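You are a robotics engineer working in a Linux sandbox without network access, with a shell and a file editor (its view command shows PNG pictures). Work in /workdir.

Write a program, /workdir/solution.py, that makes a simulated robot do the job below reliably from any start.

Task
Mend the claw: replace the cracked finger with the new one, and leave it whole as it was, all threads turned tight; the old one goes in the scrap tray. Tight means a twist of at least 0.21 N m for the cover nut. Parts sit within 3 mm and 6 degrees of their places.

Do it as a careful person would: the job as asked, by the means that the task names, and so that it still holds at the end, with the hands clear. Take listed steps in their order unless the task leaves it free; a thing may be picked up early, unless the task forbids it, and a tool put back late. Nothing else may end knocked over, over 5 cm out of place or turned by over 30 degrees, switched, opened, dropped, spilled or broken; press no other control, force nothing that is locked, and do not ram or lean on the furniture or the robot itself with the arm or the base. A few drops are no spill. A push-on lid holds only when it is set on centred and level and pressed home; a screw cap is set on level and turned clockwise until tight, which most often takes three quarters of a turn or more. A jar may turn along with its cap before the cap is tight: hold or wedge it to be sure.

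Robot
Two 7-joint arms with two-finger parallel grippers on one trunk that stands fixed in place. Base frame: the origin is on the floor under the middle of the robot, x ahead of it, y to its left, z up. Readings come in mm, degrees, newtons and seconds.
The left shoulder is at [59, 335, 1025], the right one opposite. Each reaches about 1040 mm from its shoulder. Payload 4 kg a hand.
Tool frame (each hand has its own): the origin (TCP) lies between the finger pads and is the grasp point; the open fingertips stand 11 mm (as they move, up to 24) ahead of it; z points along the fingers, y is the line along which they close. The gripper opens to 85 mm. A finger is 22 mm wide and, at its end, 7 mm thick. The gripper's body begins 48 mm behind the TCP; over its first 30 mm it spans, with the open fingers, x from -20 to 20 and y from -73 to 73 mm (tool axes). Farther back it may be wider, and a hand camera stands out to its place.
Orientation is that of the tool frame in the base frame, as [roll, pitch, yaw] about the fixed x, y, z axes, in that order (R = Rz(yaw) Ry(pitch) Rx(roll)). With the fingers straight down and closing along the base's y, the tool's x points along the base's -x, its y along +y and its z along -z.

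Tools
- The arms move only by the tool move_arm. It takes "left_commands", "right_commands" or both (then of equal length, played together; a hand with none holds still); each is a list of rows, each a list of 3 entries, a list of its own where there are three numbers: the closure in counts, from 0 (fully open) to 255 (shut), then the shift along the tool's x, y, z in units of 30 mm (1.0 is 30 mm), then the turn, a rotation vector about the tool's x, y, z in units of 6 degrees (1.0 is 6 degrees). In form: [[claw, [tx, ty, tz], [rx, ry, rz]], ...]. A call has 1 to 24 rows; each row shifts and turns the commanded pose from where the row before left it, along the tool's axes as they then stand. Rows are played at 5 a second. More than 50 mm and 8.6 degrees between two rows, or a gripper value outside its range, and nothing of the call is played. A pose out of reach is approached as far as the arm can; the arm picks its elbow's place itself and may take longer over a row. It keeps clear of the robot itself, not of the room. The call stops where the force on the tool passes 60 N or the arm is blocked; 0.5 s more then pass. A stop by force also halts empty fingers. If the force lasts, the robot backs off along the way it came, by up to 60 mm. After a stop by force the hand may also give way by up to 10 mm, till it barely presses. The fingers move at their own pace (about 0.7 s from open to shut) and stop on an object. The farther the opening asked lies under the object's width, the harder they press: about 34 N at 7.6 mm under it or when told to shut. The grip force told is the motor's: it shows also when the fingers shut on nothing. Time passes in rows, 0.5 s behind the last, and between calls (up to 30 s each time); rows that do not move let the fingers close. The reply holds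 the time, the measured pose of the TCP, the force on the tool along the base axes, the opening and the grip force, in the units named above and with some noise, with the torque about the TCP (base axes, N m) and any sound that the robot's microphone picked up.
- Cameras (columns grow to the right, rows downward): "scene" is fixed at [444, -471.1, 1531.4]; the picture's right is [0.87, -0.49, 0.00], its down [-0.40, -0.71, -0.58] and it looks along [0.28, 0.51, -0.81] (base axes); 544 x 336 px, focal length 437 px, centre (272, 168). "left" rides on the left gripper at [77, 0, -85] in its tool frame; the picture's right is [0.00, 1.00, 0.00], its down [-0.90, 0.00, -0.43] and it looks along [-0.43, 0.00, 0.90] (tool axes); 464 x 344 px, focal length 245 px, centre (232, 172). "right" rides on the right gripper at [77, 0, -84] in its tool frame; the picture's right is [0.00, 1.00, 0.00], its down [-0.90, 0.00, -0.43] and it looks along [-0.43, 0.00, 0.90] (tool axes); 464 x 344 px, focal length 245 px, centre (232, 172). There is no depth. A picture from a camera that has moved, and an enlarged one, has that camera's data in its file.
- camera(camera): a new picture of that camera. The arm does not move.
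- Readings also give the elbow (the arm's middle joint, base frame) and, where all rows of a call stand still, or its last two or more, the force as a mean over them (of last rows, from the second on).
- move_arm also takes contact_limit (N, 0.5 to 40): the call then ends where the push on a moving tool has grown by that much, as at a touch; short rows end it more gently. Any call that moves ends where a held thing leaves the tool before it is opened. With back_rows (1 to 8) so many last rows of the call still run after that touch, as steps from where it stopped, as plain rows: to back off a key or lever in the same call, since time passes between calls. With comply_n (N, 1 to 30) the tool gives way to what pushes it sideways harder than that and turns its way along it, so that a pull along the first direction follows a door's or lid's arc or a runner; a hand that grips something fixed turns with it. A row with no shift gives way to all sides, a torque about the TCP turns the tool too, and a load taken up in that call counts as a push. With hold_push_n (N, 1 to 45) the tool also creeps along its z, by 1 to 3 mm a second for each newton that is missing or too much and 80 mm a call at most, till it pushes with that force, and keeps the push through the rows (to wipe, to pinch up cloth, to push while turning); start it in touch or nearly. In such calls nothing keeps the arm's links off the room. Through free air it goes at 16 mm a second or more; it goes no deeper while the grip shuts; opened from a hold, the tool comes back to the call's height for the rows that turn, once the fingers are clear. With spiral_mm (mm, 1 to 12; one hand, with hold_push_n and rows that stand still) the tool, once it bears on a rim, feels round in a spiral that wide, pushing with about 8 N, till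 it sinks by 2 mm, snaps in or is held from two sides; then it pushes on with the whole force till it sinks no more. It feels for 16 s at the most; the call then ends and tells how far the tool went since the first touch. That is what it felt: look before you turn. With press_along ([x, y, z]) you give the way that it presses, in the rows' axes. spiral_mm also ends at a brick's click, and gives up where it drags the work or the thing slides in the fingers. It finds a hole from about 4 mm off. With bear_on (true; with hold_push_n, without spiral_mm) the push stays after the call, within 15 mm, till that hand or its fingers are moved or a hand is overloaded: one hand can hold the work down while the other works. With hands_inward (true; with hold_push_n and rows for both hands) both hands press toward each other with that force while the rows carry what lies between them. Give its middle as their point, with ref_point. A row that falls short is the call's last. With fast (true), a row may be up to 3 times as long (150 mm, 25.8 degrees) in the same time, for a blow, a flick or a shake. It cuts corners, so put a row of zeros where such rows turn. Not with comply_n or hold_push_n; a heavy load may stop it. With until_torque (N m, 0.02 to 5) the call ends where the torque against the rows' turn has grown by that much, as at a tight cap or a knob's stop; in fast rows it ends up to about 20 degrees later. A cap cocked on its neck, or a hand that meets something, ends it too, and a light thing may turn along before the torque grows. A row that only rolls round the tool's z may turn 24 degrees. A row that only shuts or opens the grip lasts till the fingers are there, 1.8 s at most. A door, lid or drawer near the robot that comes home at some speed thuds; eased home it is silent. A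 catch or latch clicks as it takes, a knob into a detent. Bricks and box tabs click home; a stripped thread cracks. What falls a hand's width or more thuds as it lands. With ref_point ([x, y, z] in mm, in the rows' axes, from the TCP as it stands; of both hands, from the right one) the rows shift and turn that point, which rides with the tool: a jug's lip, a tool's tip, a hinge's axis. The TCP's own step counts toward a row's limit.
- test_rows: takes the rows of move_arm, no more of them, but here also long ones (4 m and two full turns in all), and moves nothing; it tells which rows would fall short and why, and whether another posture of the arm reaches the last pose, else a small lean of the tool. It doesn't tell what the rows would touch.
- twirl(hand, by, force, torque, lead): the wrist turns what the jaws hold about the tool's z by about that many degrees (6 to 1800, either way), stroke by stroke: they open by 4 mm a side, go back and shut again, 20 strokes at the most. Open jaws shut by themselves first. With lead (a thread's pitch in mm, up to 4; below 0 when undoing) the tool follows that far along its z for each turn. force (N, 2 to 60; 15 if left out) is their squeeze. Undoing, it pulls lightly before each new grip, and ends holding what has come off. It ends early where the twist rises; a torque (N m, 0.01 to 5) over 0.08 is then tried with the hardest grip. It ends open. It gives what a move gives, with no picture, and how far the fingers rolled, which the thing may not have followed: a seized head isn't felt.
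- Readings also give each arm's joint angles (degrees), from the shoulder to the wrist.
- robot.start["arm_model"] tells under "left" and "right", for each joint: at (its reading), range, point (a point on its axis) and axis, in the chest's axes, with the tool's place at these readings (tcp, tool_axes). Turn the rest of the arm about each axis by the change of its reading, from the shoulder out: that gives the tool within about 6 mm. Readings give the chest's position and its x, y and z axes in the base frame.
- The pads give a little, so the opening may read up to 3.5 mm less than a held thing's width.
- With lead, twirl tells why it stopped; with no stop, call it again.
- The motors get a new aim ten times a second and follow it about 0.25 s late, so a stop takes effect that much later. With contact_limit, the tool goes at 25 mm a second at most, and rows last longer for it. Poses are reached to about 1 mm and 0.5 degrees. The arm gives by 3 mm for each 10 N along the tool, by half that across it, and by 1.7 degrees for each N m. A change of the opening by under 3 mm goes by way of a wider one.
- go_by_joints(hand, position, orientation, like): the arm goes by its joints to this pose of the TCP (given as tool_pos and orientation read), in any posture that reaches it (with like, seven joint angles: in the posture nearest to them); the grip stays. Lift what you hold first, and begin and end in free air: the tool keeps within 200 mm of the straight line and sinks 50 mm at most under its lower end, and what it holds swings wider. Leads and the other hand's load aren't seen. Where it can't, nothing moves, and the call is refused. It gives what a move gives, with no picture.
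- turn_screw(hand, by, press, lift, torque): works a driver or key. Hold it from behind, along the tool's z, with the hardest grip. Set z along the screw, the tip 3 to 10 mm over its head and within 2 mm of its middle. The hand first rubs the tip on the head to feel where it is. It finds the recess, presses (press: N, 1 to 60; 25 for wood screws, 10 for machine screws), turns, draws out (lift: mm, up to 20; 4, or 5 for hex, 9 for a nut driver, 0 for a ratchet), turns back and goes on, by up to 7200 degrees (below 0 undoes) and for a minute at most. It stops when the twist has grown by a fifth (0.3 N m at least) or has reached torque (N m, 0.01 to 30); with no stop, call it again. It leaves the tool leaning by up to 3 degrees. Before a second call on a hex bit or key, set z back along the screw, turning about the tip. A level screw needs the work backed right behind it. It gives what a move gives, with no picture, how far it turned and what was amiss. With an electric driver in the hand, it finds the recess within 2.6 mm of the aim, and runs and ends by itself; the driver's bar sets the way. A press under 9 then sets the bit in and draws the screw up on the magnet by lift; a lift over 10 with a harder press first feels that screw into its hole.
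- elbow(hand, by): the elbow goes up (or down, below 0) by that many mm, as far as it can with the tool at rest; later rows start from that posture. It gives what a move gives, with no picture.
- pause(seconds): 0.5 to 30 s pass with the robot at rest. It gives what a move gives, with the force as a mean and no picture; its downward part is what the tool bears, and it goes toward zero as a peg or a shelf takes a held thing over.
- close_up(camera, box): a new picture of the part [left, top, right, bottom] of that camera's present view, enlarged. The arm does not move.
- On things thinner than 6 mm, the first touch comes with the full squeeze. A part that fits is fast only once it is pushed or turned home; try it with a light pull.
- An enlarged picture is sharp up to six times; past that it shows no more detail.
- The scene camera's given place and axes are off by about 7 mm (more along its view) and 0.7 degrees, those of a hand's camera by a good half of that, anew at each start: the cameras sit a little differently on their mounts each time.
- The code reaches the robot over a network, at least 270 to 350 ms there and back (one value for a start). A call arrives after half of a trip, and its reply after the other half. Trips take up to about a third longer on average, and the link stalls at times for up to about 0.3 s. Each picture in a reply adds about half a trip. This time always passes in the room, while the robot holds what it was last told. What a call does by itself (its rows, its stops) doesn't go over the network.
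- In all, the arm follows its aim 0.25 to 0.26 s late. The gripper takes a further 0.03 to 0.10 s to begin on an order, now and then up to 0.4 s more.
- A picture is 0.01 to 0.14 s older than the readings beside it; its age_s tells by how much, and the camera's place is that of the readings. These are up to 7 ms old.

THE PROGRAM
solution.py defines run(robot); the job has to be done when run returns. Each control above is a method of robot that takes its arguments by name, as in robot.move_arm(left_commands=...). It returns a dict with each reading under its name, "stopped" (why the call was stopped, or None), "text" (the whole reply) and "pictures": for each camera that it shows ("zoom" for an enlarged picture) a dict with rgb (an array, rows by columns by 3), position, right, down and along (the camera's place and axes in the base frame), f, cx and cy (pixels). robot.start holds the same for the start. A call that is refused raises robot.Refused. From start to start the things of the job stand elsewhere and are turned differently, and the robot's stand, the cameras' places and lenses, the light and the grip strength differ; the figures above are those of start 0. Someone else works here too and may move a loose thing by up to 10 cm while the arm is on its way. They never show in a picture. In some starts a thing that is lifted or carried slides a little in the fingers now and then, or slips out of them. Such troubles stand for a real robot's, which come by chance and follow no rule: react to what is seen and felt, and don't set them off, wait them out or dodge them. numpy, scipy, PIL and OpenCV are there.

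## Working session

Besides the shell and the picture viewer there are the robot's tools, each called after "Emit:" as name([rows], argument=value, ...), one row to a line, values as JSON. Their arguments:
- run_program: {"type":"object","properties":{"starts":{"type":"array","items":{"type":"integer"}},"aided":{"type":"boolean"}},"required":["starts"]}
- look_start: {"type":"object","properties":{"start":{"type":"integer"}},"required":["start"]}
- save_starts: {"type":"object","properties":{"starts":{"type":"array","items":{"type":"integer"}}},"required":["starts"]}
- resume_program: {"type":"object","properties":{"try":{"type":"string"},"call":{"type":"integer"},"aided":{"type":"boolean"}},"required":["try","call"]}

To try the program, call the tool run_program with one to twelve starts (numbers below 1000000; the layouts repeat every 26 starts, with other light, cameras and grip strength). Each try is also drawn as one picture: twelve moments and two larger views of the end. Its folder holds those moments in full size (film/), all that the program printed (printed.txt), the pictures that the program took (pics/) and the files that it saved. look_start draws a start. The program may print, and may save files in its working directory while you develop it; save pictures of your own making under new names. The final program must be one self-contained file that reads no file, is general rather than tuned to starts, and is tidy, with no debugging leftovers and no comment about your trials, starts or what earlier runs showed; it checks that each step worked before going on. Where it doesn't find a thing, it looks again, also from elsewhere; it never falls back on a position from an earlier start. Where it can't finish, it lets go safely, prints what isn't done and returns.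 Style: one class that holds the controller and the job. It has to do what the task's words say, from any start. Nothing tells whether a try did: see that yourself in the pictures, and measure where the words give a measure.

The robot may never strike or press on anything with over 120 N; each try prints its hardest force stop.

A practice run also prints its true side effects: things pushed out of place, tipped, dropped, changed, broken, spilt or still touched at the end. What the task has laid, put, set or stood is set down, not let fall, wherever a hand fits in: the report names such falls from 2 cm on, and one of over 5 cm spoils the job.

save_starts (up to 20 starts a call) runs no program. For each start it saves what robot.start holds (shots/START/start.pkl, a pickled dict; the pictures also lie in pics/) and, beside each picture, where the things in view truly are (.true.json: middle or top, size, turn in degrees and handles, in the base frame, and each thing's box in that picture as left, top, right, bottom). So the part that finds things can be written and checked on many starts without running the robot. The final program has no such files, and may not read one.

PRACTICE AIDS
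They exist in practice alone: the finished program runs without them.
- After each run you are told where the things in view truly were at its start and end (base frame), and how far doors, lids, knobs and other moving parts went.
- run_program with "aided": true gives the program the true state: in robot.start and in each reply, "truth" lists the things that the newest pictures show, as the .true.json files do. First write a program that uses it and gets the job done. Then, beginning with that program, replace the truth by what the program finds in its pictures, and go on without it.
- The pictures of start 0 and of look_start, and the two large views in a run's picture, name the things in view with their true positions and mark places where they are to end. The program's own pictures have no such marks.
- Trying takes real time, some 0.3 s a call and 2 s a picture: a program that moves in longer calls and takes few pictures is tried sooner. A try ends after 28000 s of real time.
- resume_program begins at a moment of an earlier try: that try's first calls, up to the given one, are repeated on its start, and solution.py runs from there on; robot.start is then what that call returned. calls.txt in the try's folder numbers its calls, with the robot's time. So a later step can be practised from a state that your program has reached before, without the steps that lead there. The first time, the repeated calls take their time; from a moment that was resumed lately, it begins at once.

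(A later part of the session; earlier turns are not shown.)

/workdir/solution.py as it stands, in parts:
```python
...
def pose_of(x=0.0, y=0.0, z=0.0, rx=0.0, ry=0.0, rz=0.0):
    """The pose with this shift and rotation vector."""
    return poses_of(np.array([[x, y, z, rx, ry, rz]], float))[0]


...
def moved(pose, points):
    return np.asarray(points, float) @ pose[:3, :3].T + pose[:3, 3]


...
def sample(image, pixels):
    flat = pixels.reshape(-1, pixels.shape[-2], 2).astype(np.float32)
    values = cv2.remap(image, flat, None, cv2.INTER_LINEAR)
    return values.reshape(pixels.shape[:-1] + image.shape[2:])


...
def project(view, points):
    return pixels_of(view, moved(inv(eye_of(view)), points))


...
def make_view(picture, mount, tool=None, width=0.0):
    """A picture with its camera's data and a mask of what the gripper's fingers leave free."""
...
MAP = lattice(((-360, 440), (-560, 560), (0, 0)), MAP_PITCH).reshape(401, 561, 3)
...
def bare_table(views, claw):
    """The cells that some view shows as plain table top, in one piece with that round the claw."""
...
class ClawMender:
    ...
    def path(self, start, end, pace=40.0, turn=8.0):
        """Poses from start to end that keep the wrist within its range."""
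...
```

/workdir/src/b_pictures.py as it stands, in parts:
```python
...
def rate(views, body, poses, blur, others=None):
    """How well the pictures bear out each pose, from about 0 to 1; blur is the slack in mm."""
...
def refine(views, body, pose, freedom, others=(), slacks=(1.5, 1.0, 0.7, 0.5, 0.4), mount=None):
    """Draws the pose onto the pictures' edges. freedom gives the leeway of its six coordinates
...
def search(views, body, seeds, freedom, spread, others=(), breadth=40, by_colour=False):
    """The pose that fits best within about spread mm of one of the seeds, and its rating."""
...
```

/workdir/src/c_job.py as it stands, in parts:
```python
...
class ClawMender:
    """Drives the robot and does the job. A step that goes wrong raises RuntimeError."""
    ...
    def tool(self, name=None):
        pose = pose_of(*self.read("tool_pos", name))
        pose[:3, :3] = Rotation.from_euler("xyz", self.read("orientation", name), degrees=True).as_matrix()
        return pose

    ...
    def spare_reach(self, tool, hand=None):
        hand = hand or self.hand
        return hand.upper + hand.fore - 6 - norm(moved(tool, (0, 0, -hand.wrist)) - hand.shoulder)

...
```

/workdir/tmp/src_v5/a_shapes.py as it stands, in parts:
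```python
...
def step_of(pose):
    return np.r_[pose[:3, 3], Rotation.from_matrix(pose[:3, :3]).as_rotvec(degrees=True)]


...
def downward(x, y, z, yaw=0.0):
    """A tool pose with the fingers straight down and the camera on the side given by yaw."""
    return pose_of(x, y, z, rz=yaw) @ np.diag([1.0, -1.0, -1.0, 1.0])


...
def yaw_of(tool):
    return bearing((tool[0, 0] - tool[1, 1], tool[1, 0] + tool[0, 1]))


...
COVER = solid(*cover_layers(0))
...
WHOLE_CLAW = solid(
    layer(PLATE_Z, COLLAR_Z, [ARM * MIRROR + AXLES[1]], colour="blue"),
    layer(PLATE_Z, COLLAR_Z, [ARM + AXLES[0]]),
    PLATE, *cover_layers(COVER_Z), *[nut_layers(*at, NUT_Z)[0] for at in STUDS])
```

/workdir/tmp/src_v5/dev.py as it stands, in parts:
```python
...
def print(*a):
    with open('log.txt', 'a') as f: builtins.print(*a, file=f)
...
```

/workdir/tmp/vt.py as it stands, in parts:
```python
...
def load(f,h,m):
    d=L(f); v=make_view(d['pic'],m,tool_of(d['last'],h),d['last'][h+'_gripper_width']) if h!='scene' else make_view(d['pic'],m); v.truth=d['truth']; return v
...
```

View /workdir/runs/025_start33/film.png

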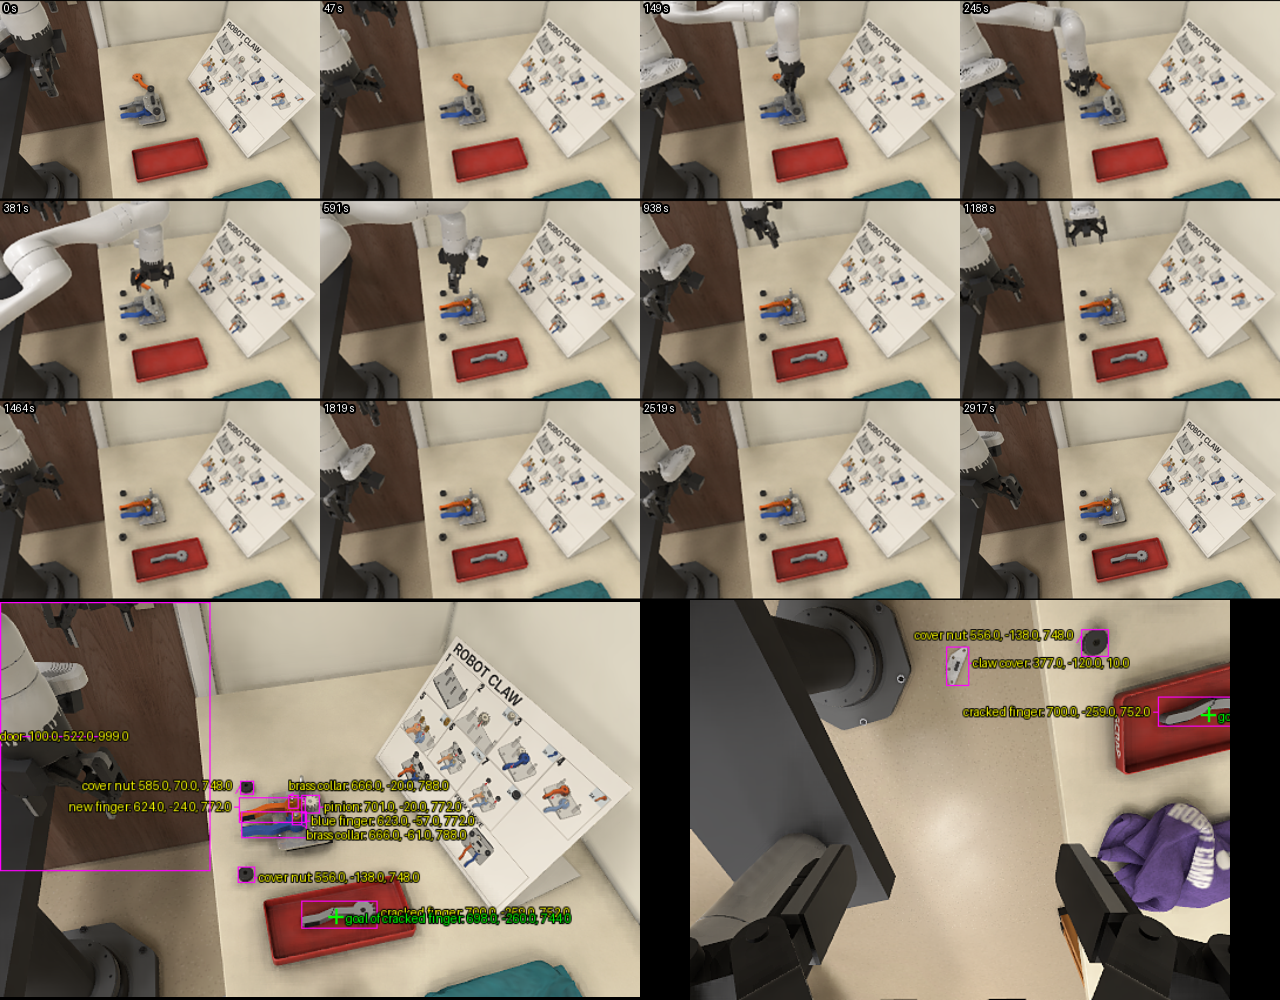

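```bash
cd /workdir && sed -n 170,275p runs/025_start33/calls.txt | cut -c1-100 | awk '{printf "%s | ", $0} NR%5==0{print ""}'; cat tmp/mon.py; cat runs/025_start33/pics/181_zoom.json; cd runs/025_start33/pics; python ../../../tmp/mon.py /workdir/tmp/m.png 3 1 014_left.png 036_right.png 176_zoom.png 181_zoom.png 193_zoom.png 269_zoom.png 274_right.png 276_right.png 283_right.png
```

```text
170 440.9 s close_up | 171 443.2 s move_arm | 172 446.5 s move_arm | 173 448.0 s move_arm | 174 448.3 s close_up | 
175 451.6 s move_arm | 176 452.7 s move_arm | 177 455.6 s move_arm | 178 456.0 s close_up | 179 457.6 s move_arm | 
180 462.4 s move_arm | 181 463.7 s move_arm | 182 465.4 s move_arm | 183 467.2 s move_arm | 184 467.6 s close_up | 
185 470.4 s move_arm | 186 470.9 s close_up | 187 474.1 s move_arm | 188 475.9 s move_arm | 189 478.4 s move_arm | 
190 481.4 s move_arm | 191 481.8 s close_up | 192 484.1 s move_arm | 193 488.4 s move_arm | 194 489.9 s move_arm | 
195 490.2 s close_up | 196 493.5 s move_arm | 197 494.8 s move_arm | 198 498.6 s move_arm | 199 499.8 s move_arm | 
200 501.9 s move_arm | 201 508.2 s move_arm | 202 509.8 s move_arm | 203 511.3 s move_arm | 204 513.0 s move_arm | 
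205 514.5 s move_arm | 206 515.0 s close_up | 207 516.3 s move_arm | 208 516.7 s close_up | 209 518.0 s move_arm | 
210 518.4 s close_up | 211 520.7 s move_arm | 212 521.1 s close_up | 213 523.3 s move_arm | 214 527.6 s move_arm | 
215 529.1 s move_arm | 216 529.5 s close_up | 217 532.6 s move_arm | 218 533.9 s move_arm | 219 536.7 s move_arm | 
220 537.8 s move_arm | 221 538.8 s move_arm | 222 541.1 s move_arm | 223 549.0 s move_arm | 224 550.5 s move_arm | 
225 551.8 s move_arm | 226 553.0 s move_arm | 227 554.2 s move_arm | 228 554.6 s close_up | 229 557.8 s move_arm | 
230 559.5 s move_arm | 231 561.9 s move_arm | 232 562.2 s camera | 233 575.5 s move_arm | 234 575.9 s camera | 
235 586.7 s move_arm | 236 587.1 s close_up | 237 590.8 s move_arm | 238 591.2 s close_up | 239 619.8 s move_arm | 
240 620.1 s camera | 241 627.2 s move_arm | 242 627.6 s camera | 243 637.8 s move_arm | 244 638.1 s close_up | 
245 641.9 s move_arm | 246 642.3 s close_up | 247 657.5 s move_arm | 248 659.1 s move_arm | 249 661.0 s move_arm | 
250 663.3 s move_arm | 251 664.6 s move_arm | 252 665.0 s camera | 253 674.5 s move_arm | 254 675.9 s move_arm | 
255 676.3 s close_up | 256 680.4 s move_arm | 257 680.8 s close_up | 258 689.4 s move_arm | 259 691.3 s move_arm | 
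260 692.8 s move_arm | 261 696.1 s move_arm | 262 696.5 s camera | 263 708.0 s move_arm | 264 708.4 s close_up | 
265 712.1 s move_arm | 266 712.5 s close_up | 267 733.5 s move_arm | 268 734.9 s move_arm | 269 737.2 s move_arm | 
270 738.5 s move_arm | 271 738.8 s camera | 272 748.5 s move_arm | 273 753.6 s move_arm | 274 754.0 s camera | 
275 763.8 s move_arm | import sys
from PIL import Image, ImageDraw
out=sys.argv[1]; cols=int(sys.argv[2]); sc=float(sys.argv[3]); fs=sys.argv[4:]
ims=[Image.open(f).convert('RGB') for f in fs]
ims=[i.resize((int(i.width*sc),int(i.height*sc)),Image.LANCZOS) for i in ims]
w=max(i.width for i in ims);h=max(i.height for i in ims)
W=Image.new('RGB',(w*cols,h*((len(ims)+cols-1)//cols)))
for k,i in enumerate(ims):
    ImageDraw.Draw(i).text((2,2),'/'.join(fs[k].split('/')[-2:]),fill=(0,255,0))
    W.paste(i,(w*(k%cols),h*(k//cols)))
W.save(out)
{"position": [689.7, 39.2, 912.0], "right": [1.0, -0.0056, 0.0019], "down": [-0.006, -0.901, 0.4337], "along": [-0.0008, -0.4337, -0.901], "f": 259.3, "cx": 245.6, "cy": 161.9, "age_s": 0.017}
```

View /workdir/tmp/m.png

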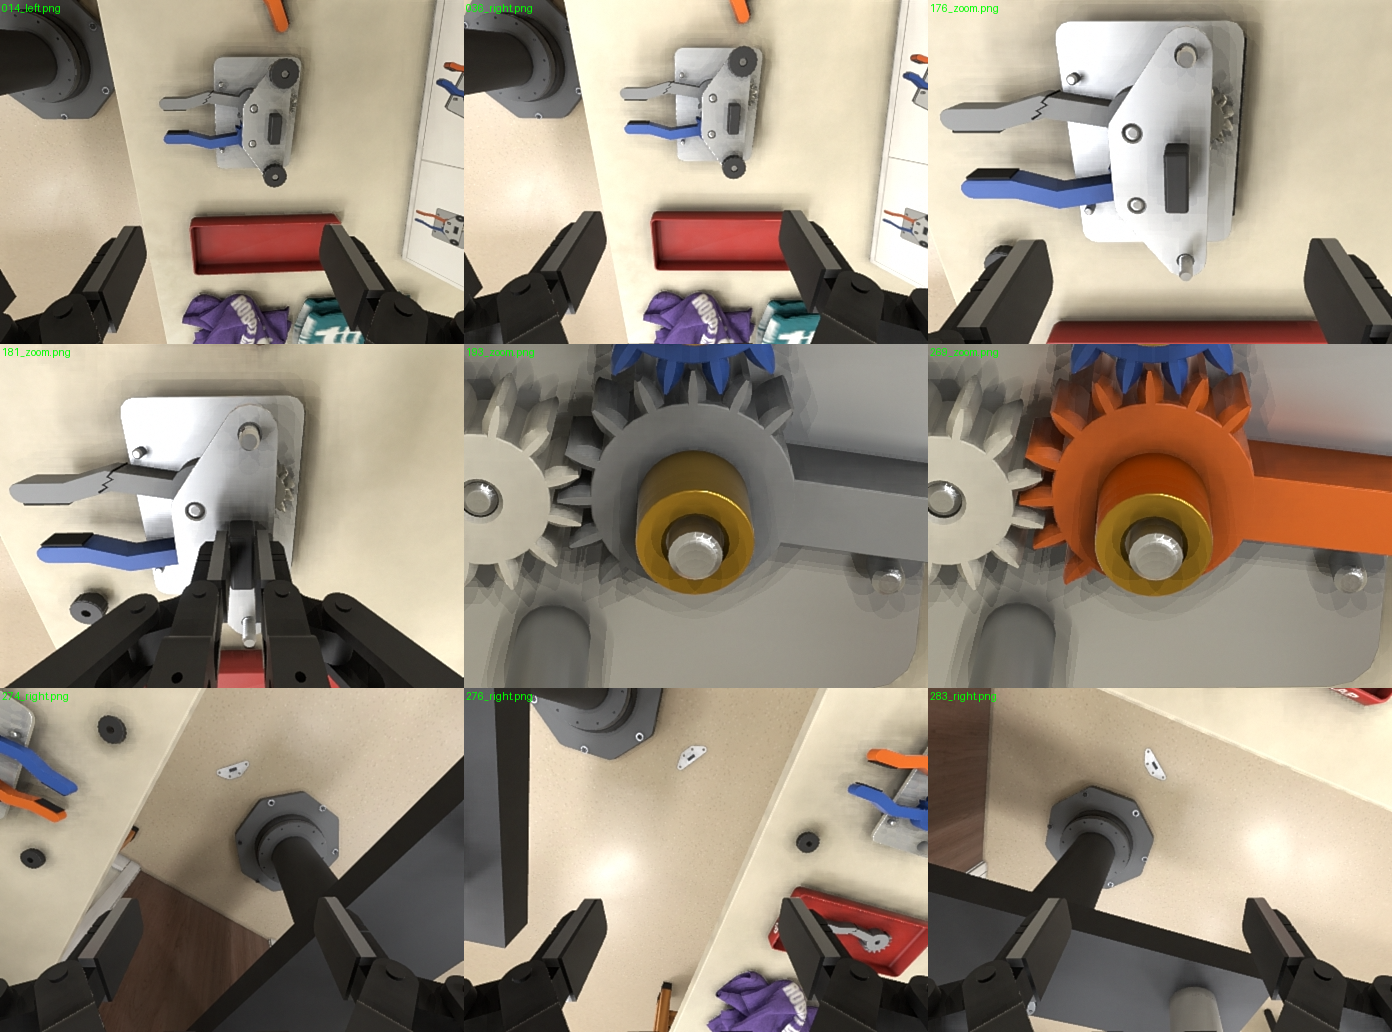

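```bash
cd /workdir && cat > tmp/t12.py <<'E'
import sys,json,glob; sys.path.insert(0,'/workdir')
from solution import *
from PIL import Image
def pic(f):
    d=json.load(open(f[:-4]+'.json')); d['rgb']=np.array(Image.open(f).convert('RGB')); return d
CAM=np.eye(4); CAM[:3,:3]=np.array([[0,1,0],[-.901,0,-.4337],[-.4337,0,.901]]).T; CAM[:3,3]=77,0,-85
def view(f,m,width=85):
    p=pic(f); c=np.eye(4); c[:3]=np.array([p[k] for k in('right','down','along','position')]).T
    return make_view(p,m,c@inv(CAM),width)
if __name__=='__main__':
    out=[]
    for r,claw in (('33',pose_of(666,-40,740)),('52',pose_of(666,-40,740)),('34',pose_of(666,10,740))):
        for h in('left','right'):
            fs=sorted(glob.glob(f'runs/025_start{r}/pics/*_{h}.png'))[1:3]
            m=SimpleNamespace(error=np.eye(4),tint=None); vs=[view(f,m) for f in fs]
            b=bare_table(vs,claw)
            im=np.mean([sample(v.rgb,project(v,moved(claw,MAP))) for v in vs],0); im[b]=im[b]*.6+(0,100,0); out.append(im[::-1,::-1])
    Image.fromarray(np.uint8(np.vstack([np.hstack(out[i:i+2]) for i in(0,2,4)]))).save('tmp/v.png')
E
python tmp/t12.py; cd runs/025_start52/pics; python ../../../tmp/mon.py /workdir/tmp/m.png 3 1 178_zoom.png 182_zoom.png 312_zoom.png 316_zoom.png 355_zoom.png 359_zoom.png
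```

```text
(no output)
```

View /workdir/tmp/v.png

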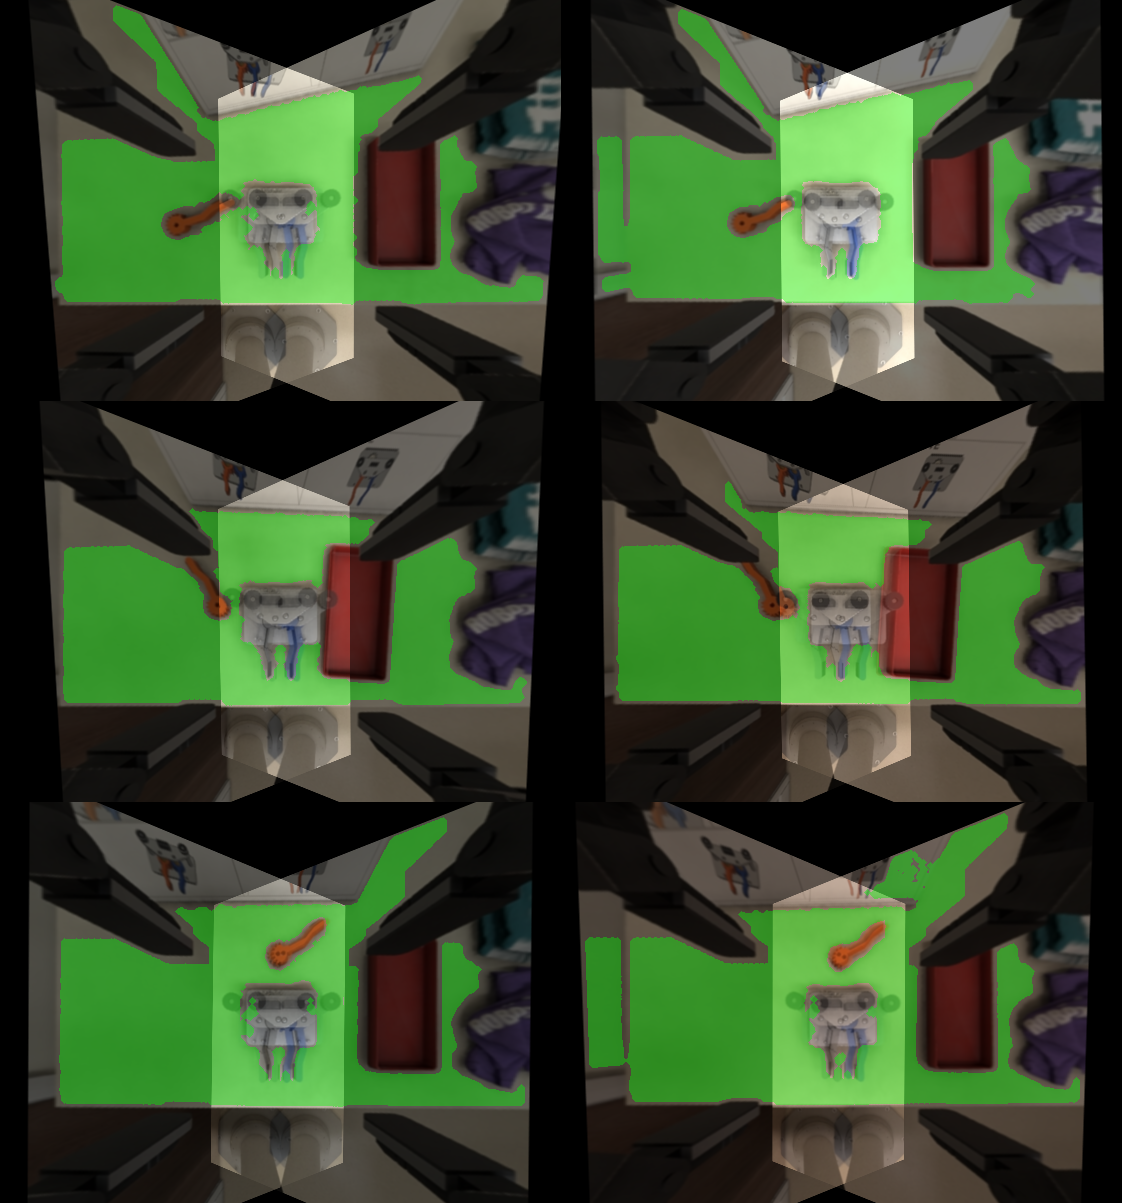

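View /workdir/tmp/m.png

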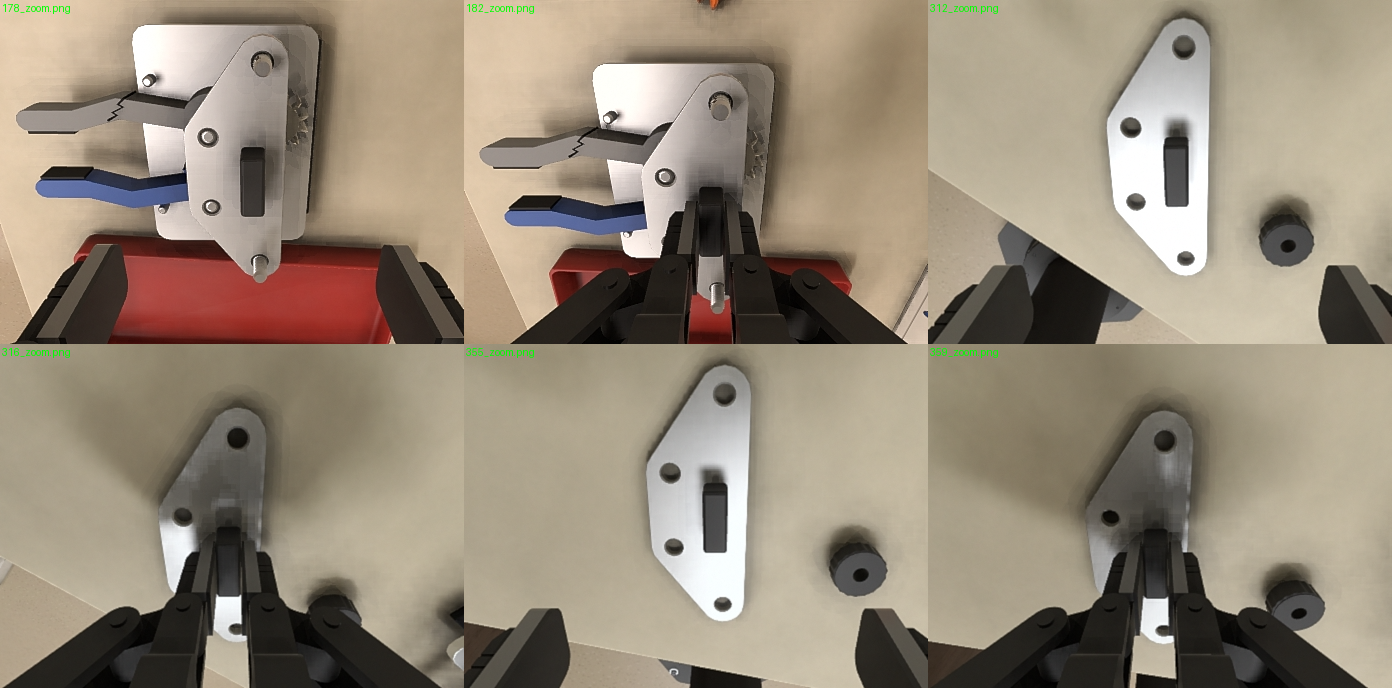

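```bash
cd /workdir && cat > tmp/t13.py <<'E'
from t12 import *
np.set_printoptions(precision=2,suppress=True)
m=SimpleNamespace(error=np.eye(4),tint=None)
for f in('274_right','276_right','283_right'):
    print(f,view(f'runs/025_start33/pics/{f}.png',m).tool[:3,3])
def calib(r,h,claw):
    allf=sorted(glob.glob(f'runs/{r}/pics/*.png')); w=[f for f in allf if f.endswith(h+'.png')][1:3]; i=allf.index(w[0])
    m=SimpleNamespace(error=np.eye(4),tint=None); ws=[view(f,m) for f in w]
    zs=[view(f,m) for f in allf[i:i+7] if 'zoom' in f]
    rough=[search([v],WHOLE_CLAW,[claw],(30,30,30,0,0,10),16)[0] for v in zs[:2]]
    m.error=pose_of(*np.mean([v.camera[:3,:3].T@(claw-p)[:3,3] for v,p in zip(zs,rough)],0))
    for _ in range(2): claw=refine(zs,WHOLE_CLAW,claw,(20,20,0,0,0,10),(),(3,2,1.5,1,.7,.5,.4),m)
    return m,claw,ws
if __name__=='__main__':
  out=[]
  for h in('left','right'):
    m,claw,vs=calib('025_start33',h,pose_of(666,-40,740)); print(step_of(claw),step_of(m.error))
    b=bare_table(vs,claw)
    im=np.mean([sample(v.rgb,project(v,moved(claw,MAP))) for v in vs],0); im[b]=im[b]*.6+(0,100,0); out.append(im[::-1,::-1])
  Image.fromarray(np.uint8(np.hstack(out))).save('tmp/v.png')
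E
PYTHONPATH=tmp python tmp/t13.py
```

```text
Traceback (most recent call last):
  File "/workdir/tmp/t13.py", line 1, in <module>
    from t12 import *
  File "/workdir/tmp/t12.py", line 2, in <module>
    from solution import *
  File "/workdir/solution.py", line 12, in <module>
    import cv2
ModuleNotFoundError: No module named 'cv2'
```

View /workdir/tmp/v.png

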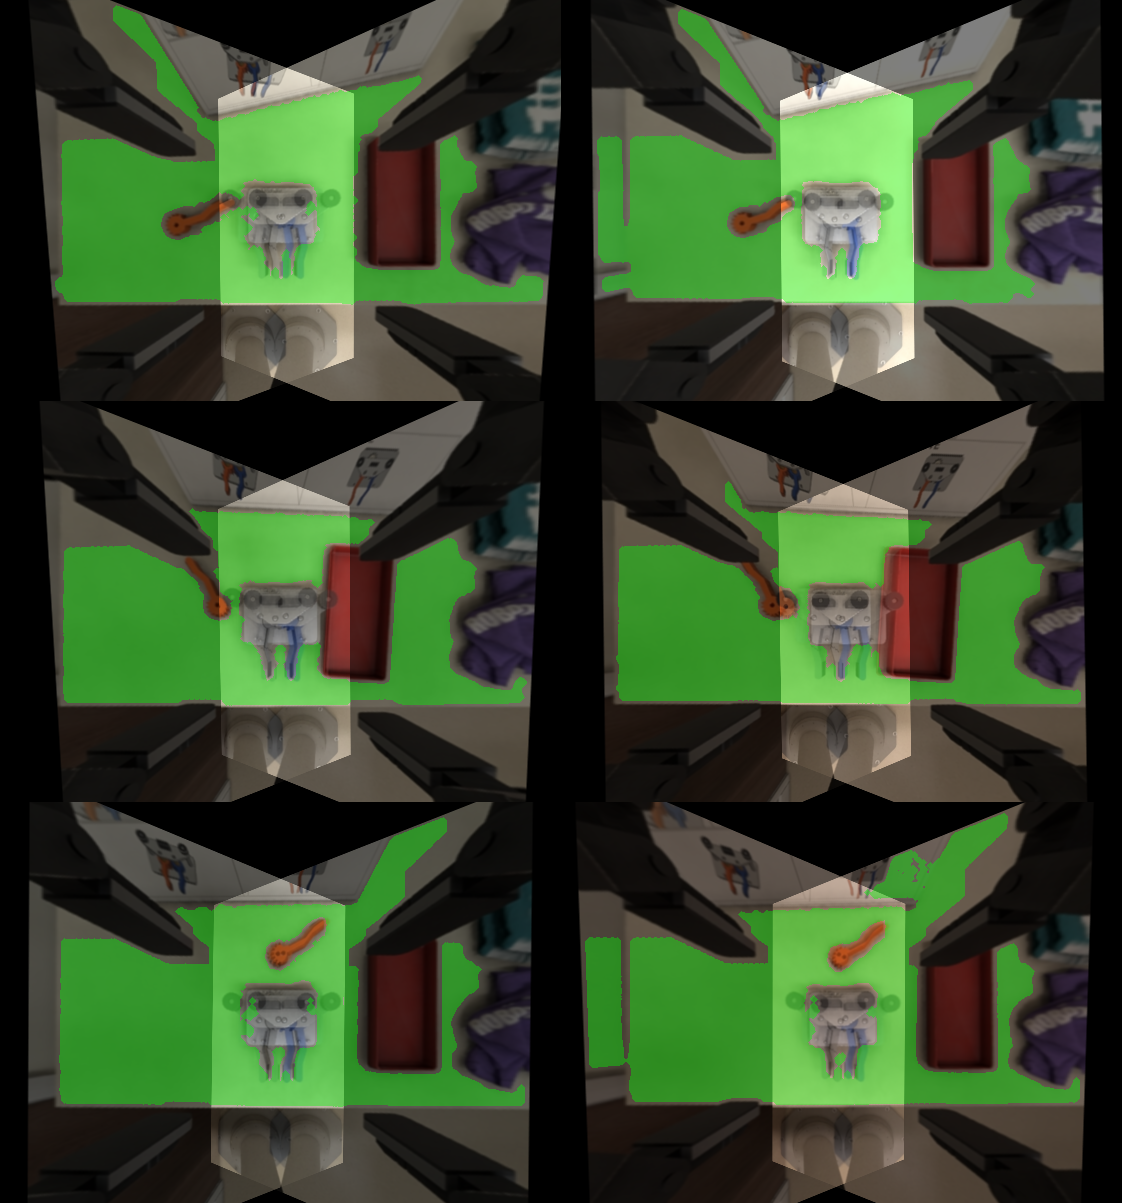

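```bash
cd /workdir && python tmp/t13.py
```

```text
274_right [ 401.57 -139.27  968.35]
276_right [ 399.32 -137.79  966.86]
283_right [ 401.21 -136.82  966.67]
[665.74 -40.9  740.     0.     0.     0.02] [-0.61 -4.67  0.85 -0.12  0.14  0.26]
[667.04 -40.09 740.     0.     0.    -0.04] [ 1.69  2.31  0.34 -0.22  0.12  0.2 ]
```

View /workdir/tmp/v.png

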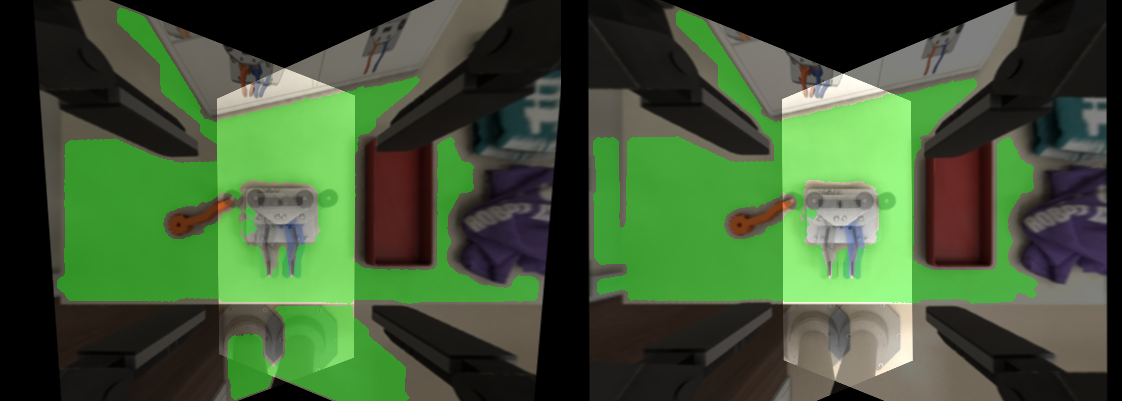

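```bash
cd /workdir; sed -n 155,170p runs/025_start33/calls.txt | xargs; cat > tmp/t14.py <<'E'
from t13 import *
import copy
m,claw,vs=calib('025_start52','left',pose_of(666,-40,740))
PL=copy.copy(COVER); PL.colours=np.array(['']*len(COVER.colours))
for a,b in((312,316),(355,359),(367,372),(380,384),(410,414),(422,426),(435,439),(447,451)):
    va=view(f'runs/025_start52/pics/{a}_zoom.png',m); vb=view(f'runs/025_start52/pics/{b}_zoom.png',m,11)
    seeds=[pose_of(*vb.tool[:2,3],740,rz=yaw_of(vb.tool)+t)@pose_of(-22,0,0) for t in(90,-90)]
    p,s=search([va],COVER,seeds,(3,3,0,0,0,3),3); q,t=search([vb],COVER,[p],(3,3,0,0,0,3),3)
    print(a,round(s,2),round(t,2),step_of(inv(p)@q),'lines',rate([vb],PL,q[None],.7,()), 'pinch',moved(inv(vb.tool)@q,(22,0,13)))
E
python tmp/t14.py; for n in "cover" "nut" "collar" "new finger" "cracked finger"; do echo $n; for d in runs/024_* runs/017_*; do grep -B1 "confirm . $n .* w [0-2][0-9]\.\|confirm . $n .* w [0-9]\." $d/log.txt | grep -o "score [0-9.]*" | cut -c7-; done | sort | xargs; done
```

```text
155 410.2 s move_arm 156 412.8 s move_arm 157 413.2 s close_up 158 415.4 s move_arm 159 418.1 s move_arm 160 419.6 s move_arm 161 420.0 s close_up 162 422.6 s move_arm 163 424.8 s move_arm 164 427.3 s move_arm 165 432.3 s move_arm 166 433.6 s move_arm 167 435.2 s move_arm 168 437.7 s move_arm 169 440.5 s move_arm 170 440.9 s close_up
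274_right [ 401.57 -139.27  968.35]
276_right [ 399.32 -137.79  966.86]
283_right [ 401.21 -136.82  966.67]
312 0.76 0.41 [-0.01 -0.19  0.    0.    0.    0.02] lines [0.78] pinch [-0.   -0.02 18.66]
355 0.76 0.41 [-0.01  0.11  0.    0.    0.    0.09] lines [0.77] pinch [-0.41  0.06 17.99]
367 0.75 0.42 [-0.94 -0.47  0.    0.    0.    0.55] lines [0.8] pinch [ 0.32 -0.02 19.7 ]
380 0.77 0.42 [-0.84  0.12  0.    0.    0.    0.15] lines [0.78] pinch [ 0.88  0.1  18.9 ]
410 0.77 0.44 [ 1.58 -0.4   0.    0.    0.    0.36] lines [0.8] pinch [-0.37  0.05 19.52]
422 0.77 0.44 [-0.53  0.16  0.    0.    0.    0.34] lines [0.8] pinch [ 2.01  0.04 19.79]
435 0.76 0.41 [ 0.56 -0.42  0.    0.    0.    0.33] lines [0.77] pinch [-0.32  0.02 17.57]
447 0.75 0.41 [-0.85  0.79  0.    0.    0.    0.06] lines [0.78] pinch [ 0.72 -0.07 17.96]
cover
0.41 0.43 0.43 0.43 0.43 0.44 0.45 0.45 0.45 0.46 0.46 0.46 0.47 0.47 0.47 0.47 0.48 0.50 0.51 0.51 0.51 0.51 0.52 0.53 0.54 0.55 0.55 0.57 0.57 0.58 0.59 0.59 0.59
nut
0.55 0.60 0.60 0.61 0.61 0.62 0.63 0.64 0.67 0.68 0.68 0.69 0.70 0.70 0.70 0.71 0.71 0.71 0.72 0.72 0.72 0.74 0.74 0.75 0.75 0.76 0.76 0.77 0.77 0.78 0.78 0.78 0.80
collar
0.77 0.77 0.77 0.78 0.79 0.79 0.81 0.81 0.81 0.81 0.81 0.81 0.82 0.82 0.82 0.83 0.84 0.86 0.86 0.86 0.86 0.86 0.87 0.87 0.88 0.88 0.89 0.89 0.90 0.90 0.91 0.92
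new finger
0.45 0.47 0.47 0.47 0.48 0.48 0.51 0.51 0.52 0.53 0.53 0.54 0.55 0.55 0.55 0.56 0.56 0.57 0.57 0.59
cracked finger
0.40 0.40 0.42 0.42 0.43 0.43 0.43 0.43 0.44 0.45 0.45 0.45 0.47 0.47 0.48
```

View /workdir/runs/025_start52/film.png

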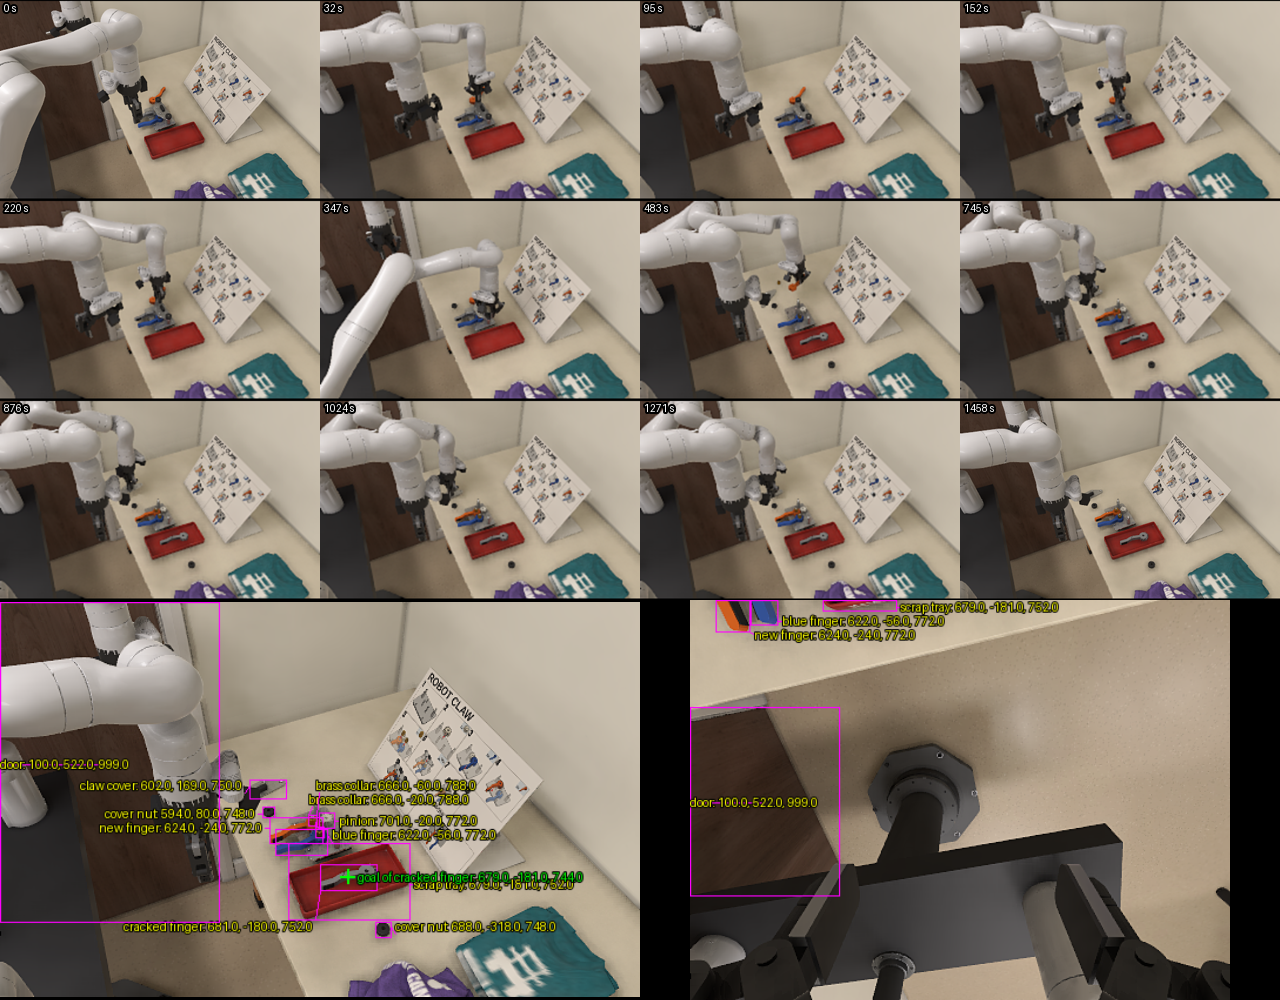

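Emit:
save_starts(starts=[52])

```text
shots/52: start.pkl, pics/000_scene.true.json, pics/000_right.true.json, pics/000_left.true.json
```

```bash
cd /workdir && cat > tmp/t15.py <<'E'
from t12 import *
import pickle
c=ClawMender(SimpleNamespace(start=pickle.load(open('shots/52/start.pkl','rb'))))
for h in c.hands: h.claw=pose_of(666,-40,740)
m=SimpleNamespace(error=np.eye(4),tint=None)
print('seat',[round(c.spare_reach(downward(688,-40,857),h),1) for h in c.hands])
for b in (316,359,372,384,414,426,439,451):
    t=view(f'runs/025_start52/pics/{b}_zoom.png',m).tool; print(b,t[:2,3].round(),[round(c.spare_reach(downward(*t[:2,3],857),h),1) for h in c.hands])
E
python tmp/t15.py; cat tmp/vt.py | head -60
```

```text
seat [np.float64(-17.1), np.float64(19.8)]
316 [587. 150.] [np.float64(152.0), np.float64(-1.9)]
359 [606. 159.] [np.float64(136.9), np.float64(-22.2)]
372 [605. 161.] [np.float64(138.7), np.float64(-21.8)]
384 [605. 160.] [np.float64(138.2), np.float64(-21.3)]
414 [606. 159.] [np.float64(136.7), np.float64(-21.9)]
426 [604. 159.] [np.float64(139.0), np.float64(-20.5)]
439 [609. 158.] [np.float64(134.3), np.float64(-23.2)]
451 [607. 160.] [np.float64(136.5), np.float64(-23.1)]
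import pickle, json, time, sys, glob, os
exec(open('/workdir/src/a_shapes.py').read()); exec(open('/workdir/src/b_pictures.py').read())
from PIL import Image
np.set_printoptions(precision=2,suppress=True,linewidth=170)
L=lambda f:pickle.load(open(f,'rb'))
def newmount(): return SimpleNamespace(error=np.eye(4),tint=None)
def tool_of(last,h):
    T=np.eye(4); T[:3,:3]=Rotation.from_euler('xyz',last[h+'_orientation'],degrees=True).as_matrix(); T[:3,3]=last[h+'_tool_pos']; return T
def load(f,h,m):
    d=L(f); v=make_view(d['pic'],m,tool_of(d['last'],h),d['last'][h+'_gripper_width']) if h!='scene' else make_view(d['pic'],m); v.truth=d['truth']; return v
def draw(view,items,k=2,others=()):
    im=cv2.resize(np.clip(view.rgb,0,255).astype('u1'),None,fx=k,fy=k,interpolation=cv2.INTER_CUBIC)
    cs,_=cv2.findContours(cv2.resize(view.clear.astype('u1'),None,fx=k,fy=k),cv2.RETR_LIST,cv2.CHAIN_APPROX_NONE); cv2.drawContours(im,cs,-1,(255,0,255),1)
    for body,pose in items:
        ch=uncovered(view,body,pose,others)
        if len(ch)==0: continue
        p,n,s,o=(a[0] for a in edges_in_view(view,body,pose[None],ch))
        for q,oo in zip(p[s],o[s]):
            if abs(q).max()<3000: cv2.circle(im,tuple(np.round(((q+.5)*k-.5)*16).astype(int)),int(8*k),(0,255,0) if oo else (0,255,255),-1,cv2.LINE_AA,4)
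    return im
def sheet(ims,cols,f='/workdir/tmp/v.png'):
    h=max(i.shape[0] for i in ims); w=max(i.shape[1] for i in ims)
    W=np.zeros((h*((len(ims)+cols-1)//cols),w*cols,3),'u1')
    for k,i in enumerate(ims): W[h*(k//cols):h*(k//cols)+i.shape[0],w*(k%cols):w*(k%cols)+i.shape[1]]=i
    Image.fromarray(W).save(f)
def true_claw(things):
    t=[t for t in things if t['name']=='claw cover'][0]; yaw=t['yaw']+90
    R=pose_of(rz=yaw); q=np.round(moved(inv(R),t['centre'])-[13,0,0])
    q[0]=round((q[0]-16)/50)*50+16; q[1]=round((q[1]-10)/50)*50+10
    return R@pose_of(q[0],q[1],740)
exec(open('/workdir/src/c_job.py').read())
def V(run,n,mount=None):
    d=L(f'/workdir/runs/{run}/v{n:03d}.pkl'); d['pic']['rgb']=cv2.imdecode(d['pic']['rgb'],1); m=mount or d['state']['mounts'][d['cam']]
    v=make_view(d['pic'],m,d['tool'],d['width']); v.d=d; v.truth=d['truth']; v.claw=[h.claw for h in d['state']['hands'] if h.name==d['state']['hand']][0]; return v
def ctl(st):
    s=ClawMender(SimpleNamespace(start=L('/workdir/shots/0/start.pkl')))
    s.mounts, s.hands = st['mounts'], st['hands']; H = {h.name: h for h in s.hands}; s.hand = H[st['hand']]; [vars(h).update(upper=420,fore=314) for h in s.hands]
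    s.bare = None if st['bare'] is None else np.unpackbits(st['bare'])[:MAP[..., 0].size].reshape(MAP.shape[:2]) > 0
    for t, d in zip(s.things, st['things']):
        vars(t).update(d)
        if d.get('owner'): t.owner = H[d['owner']]
    return s
```

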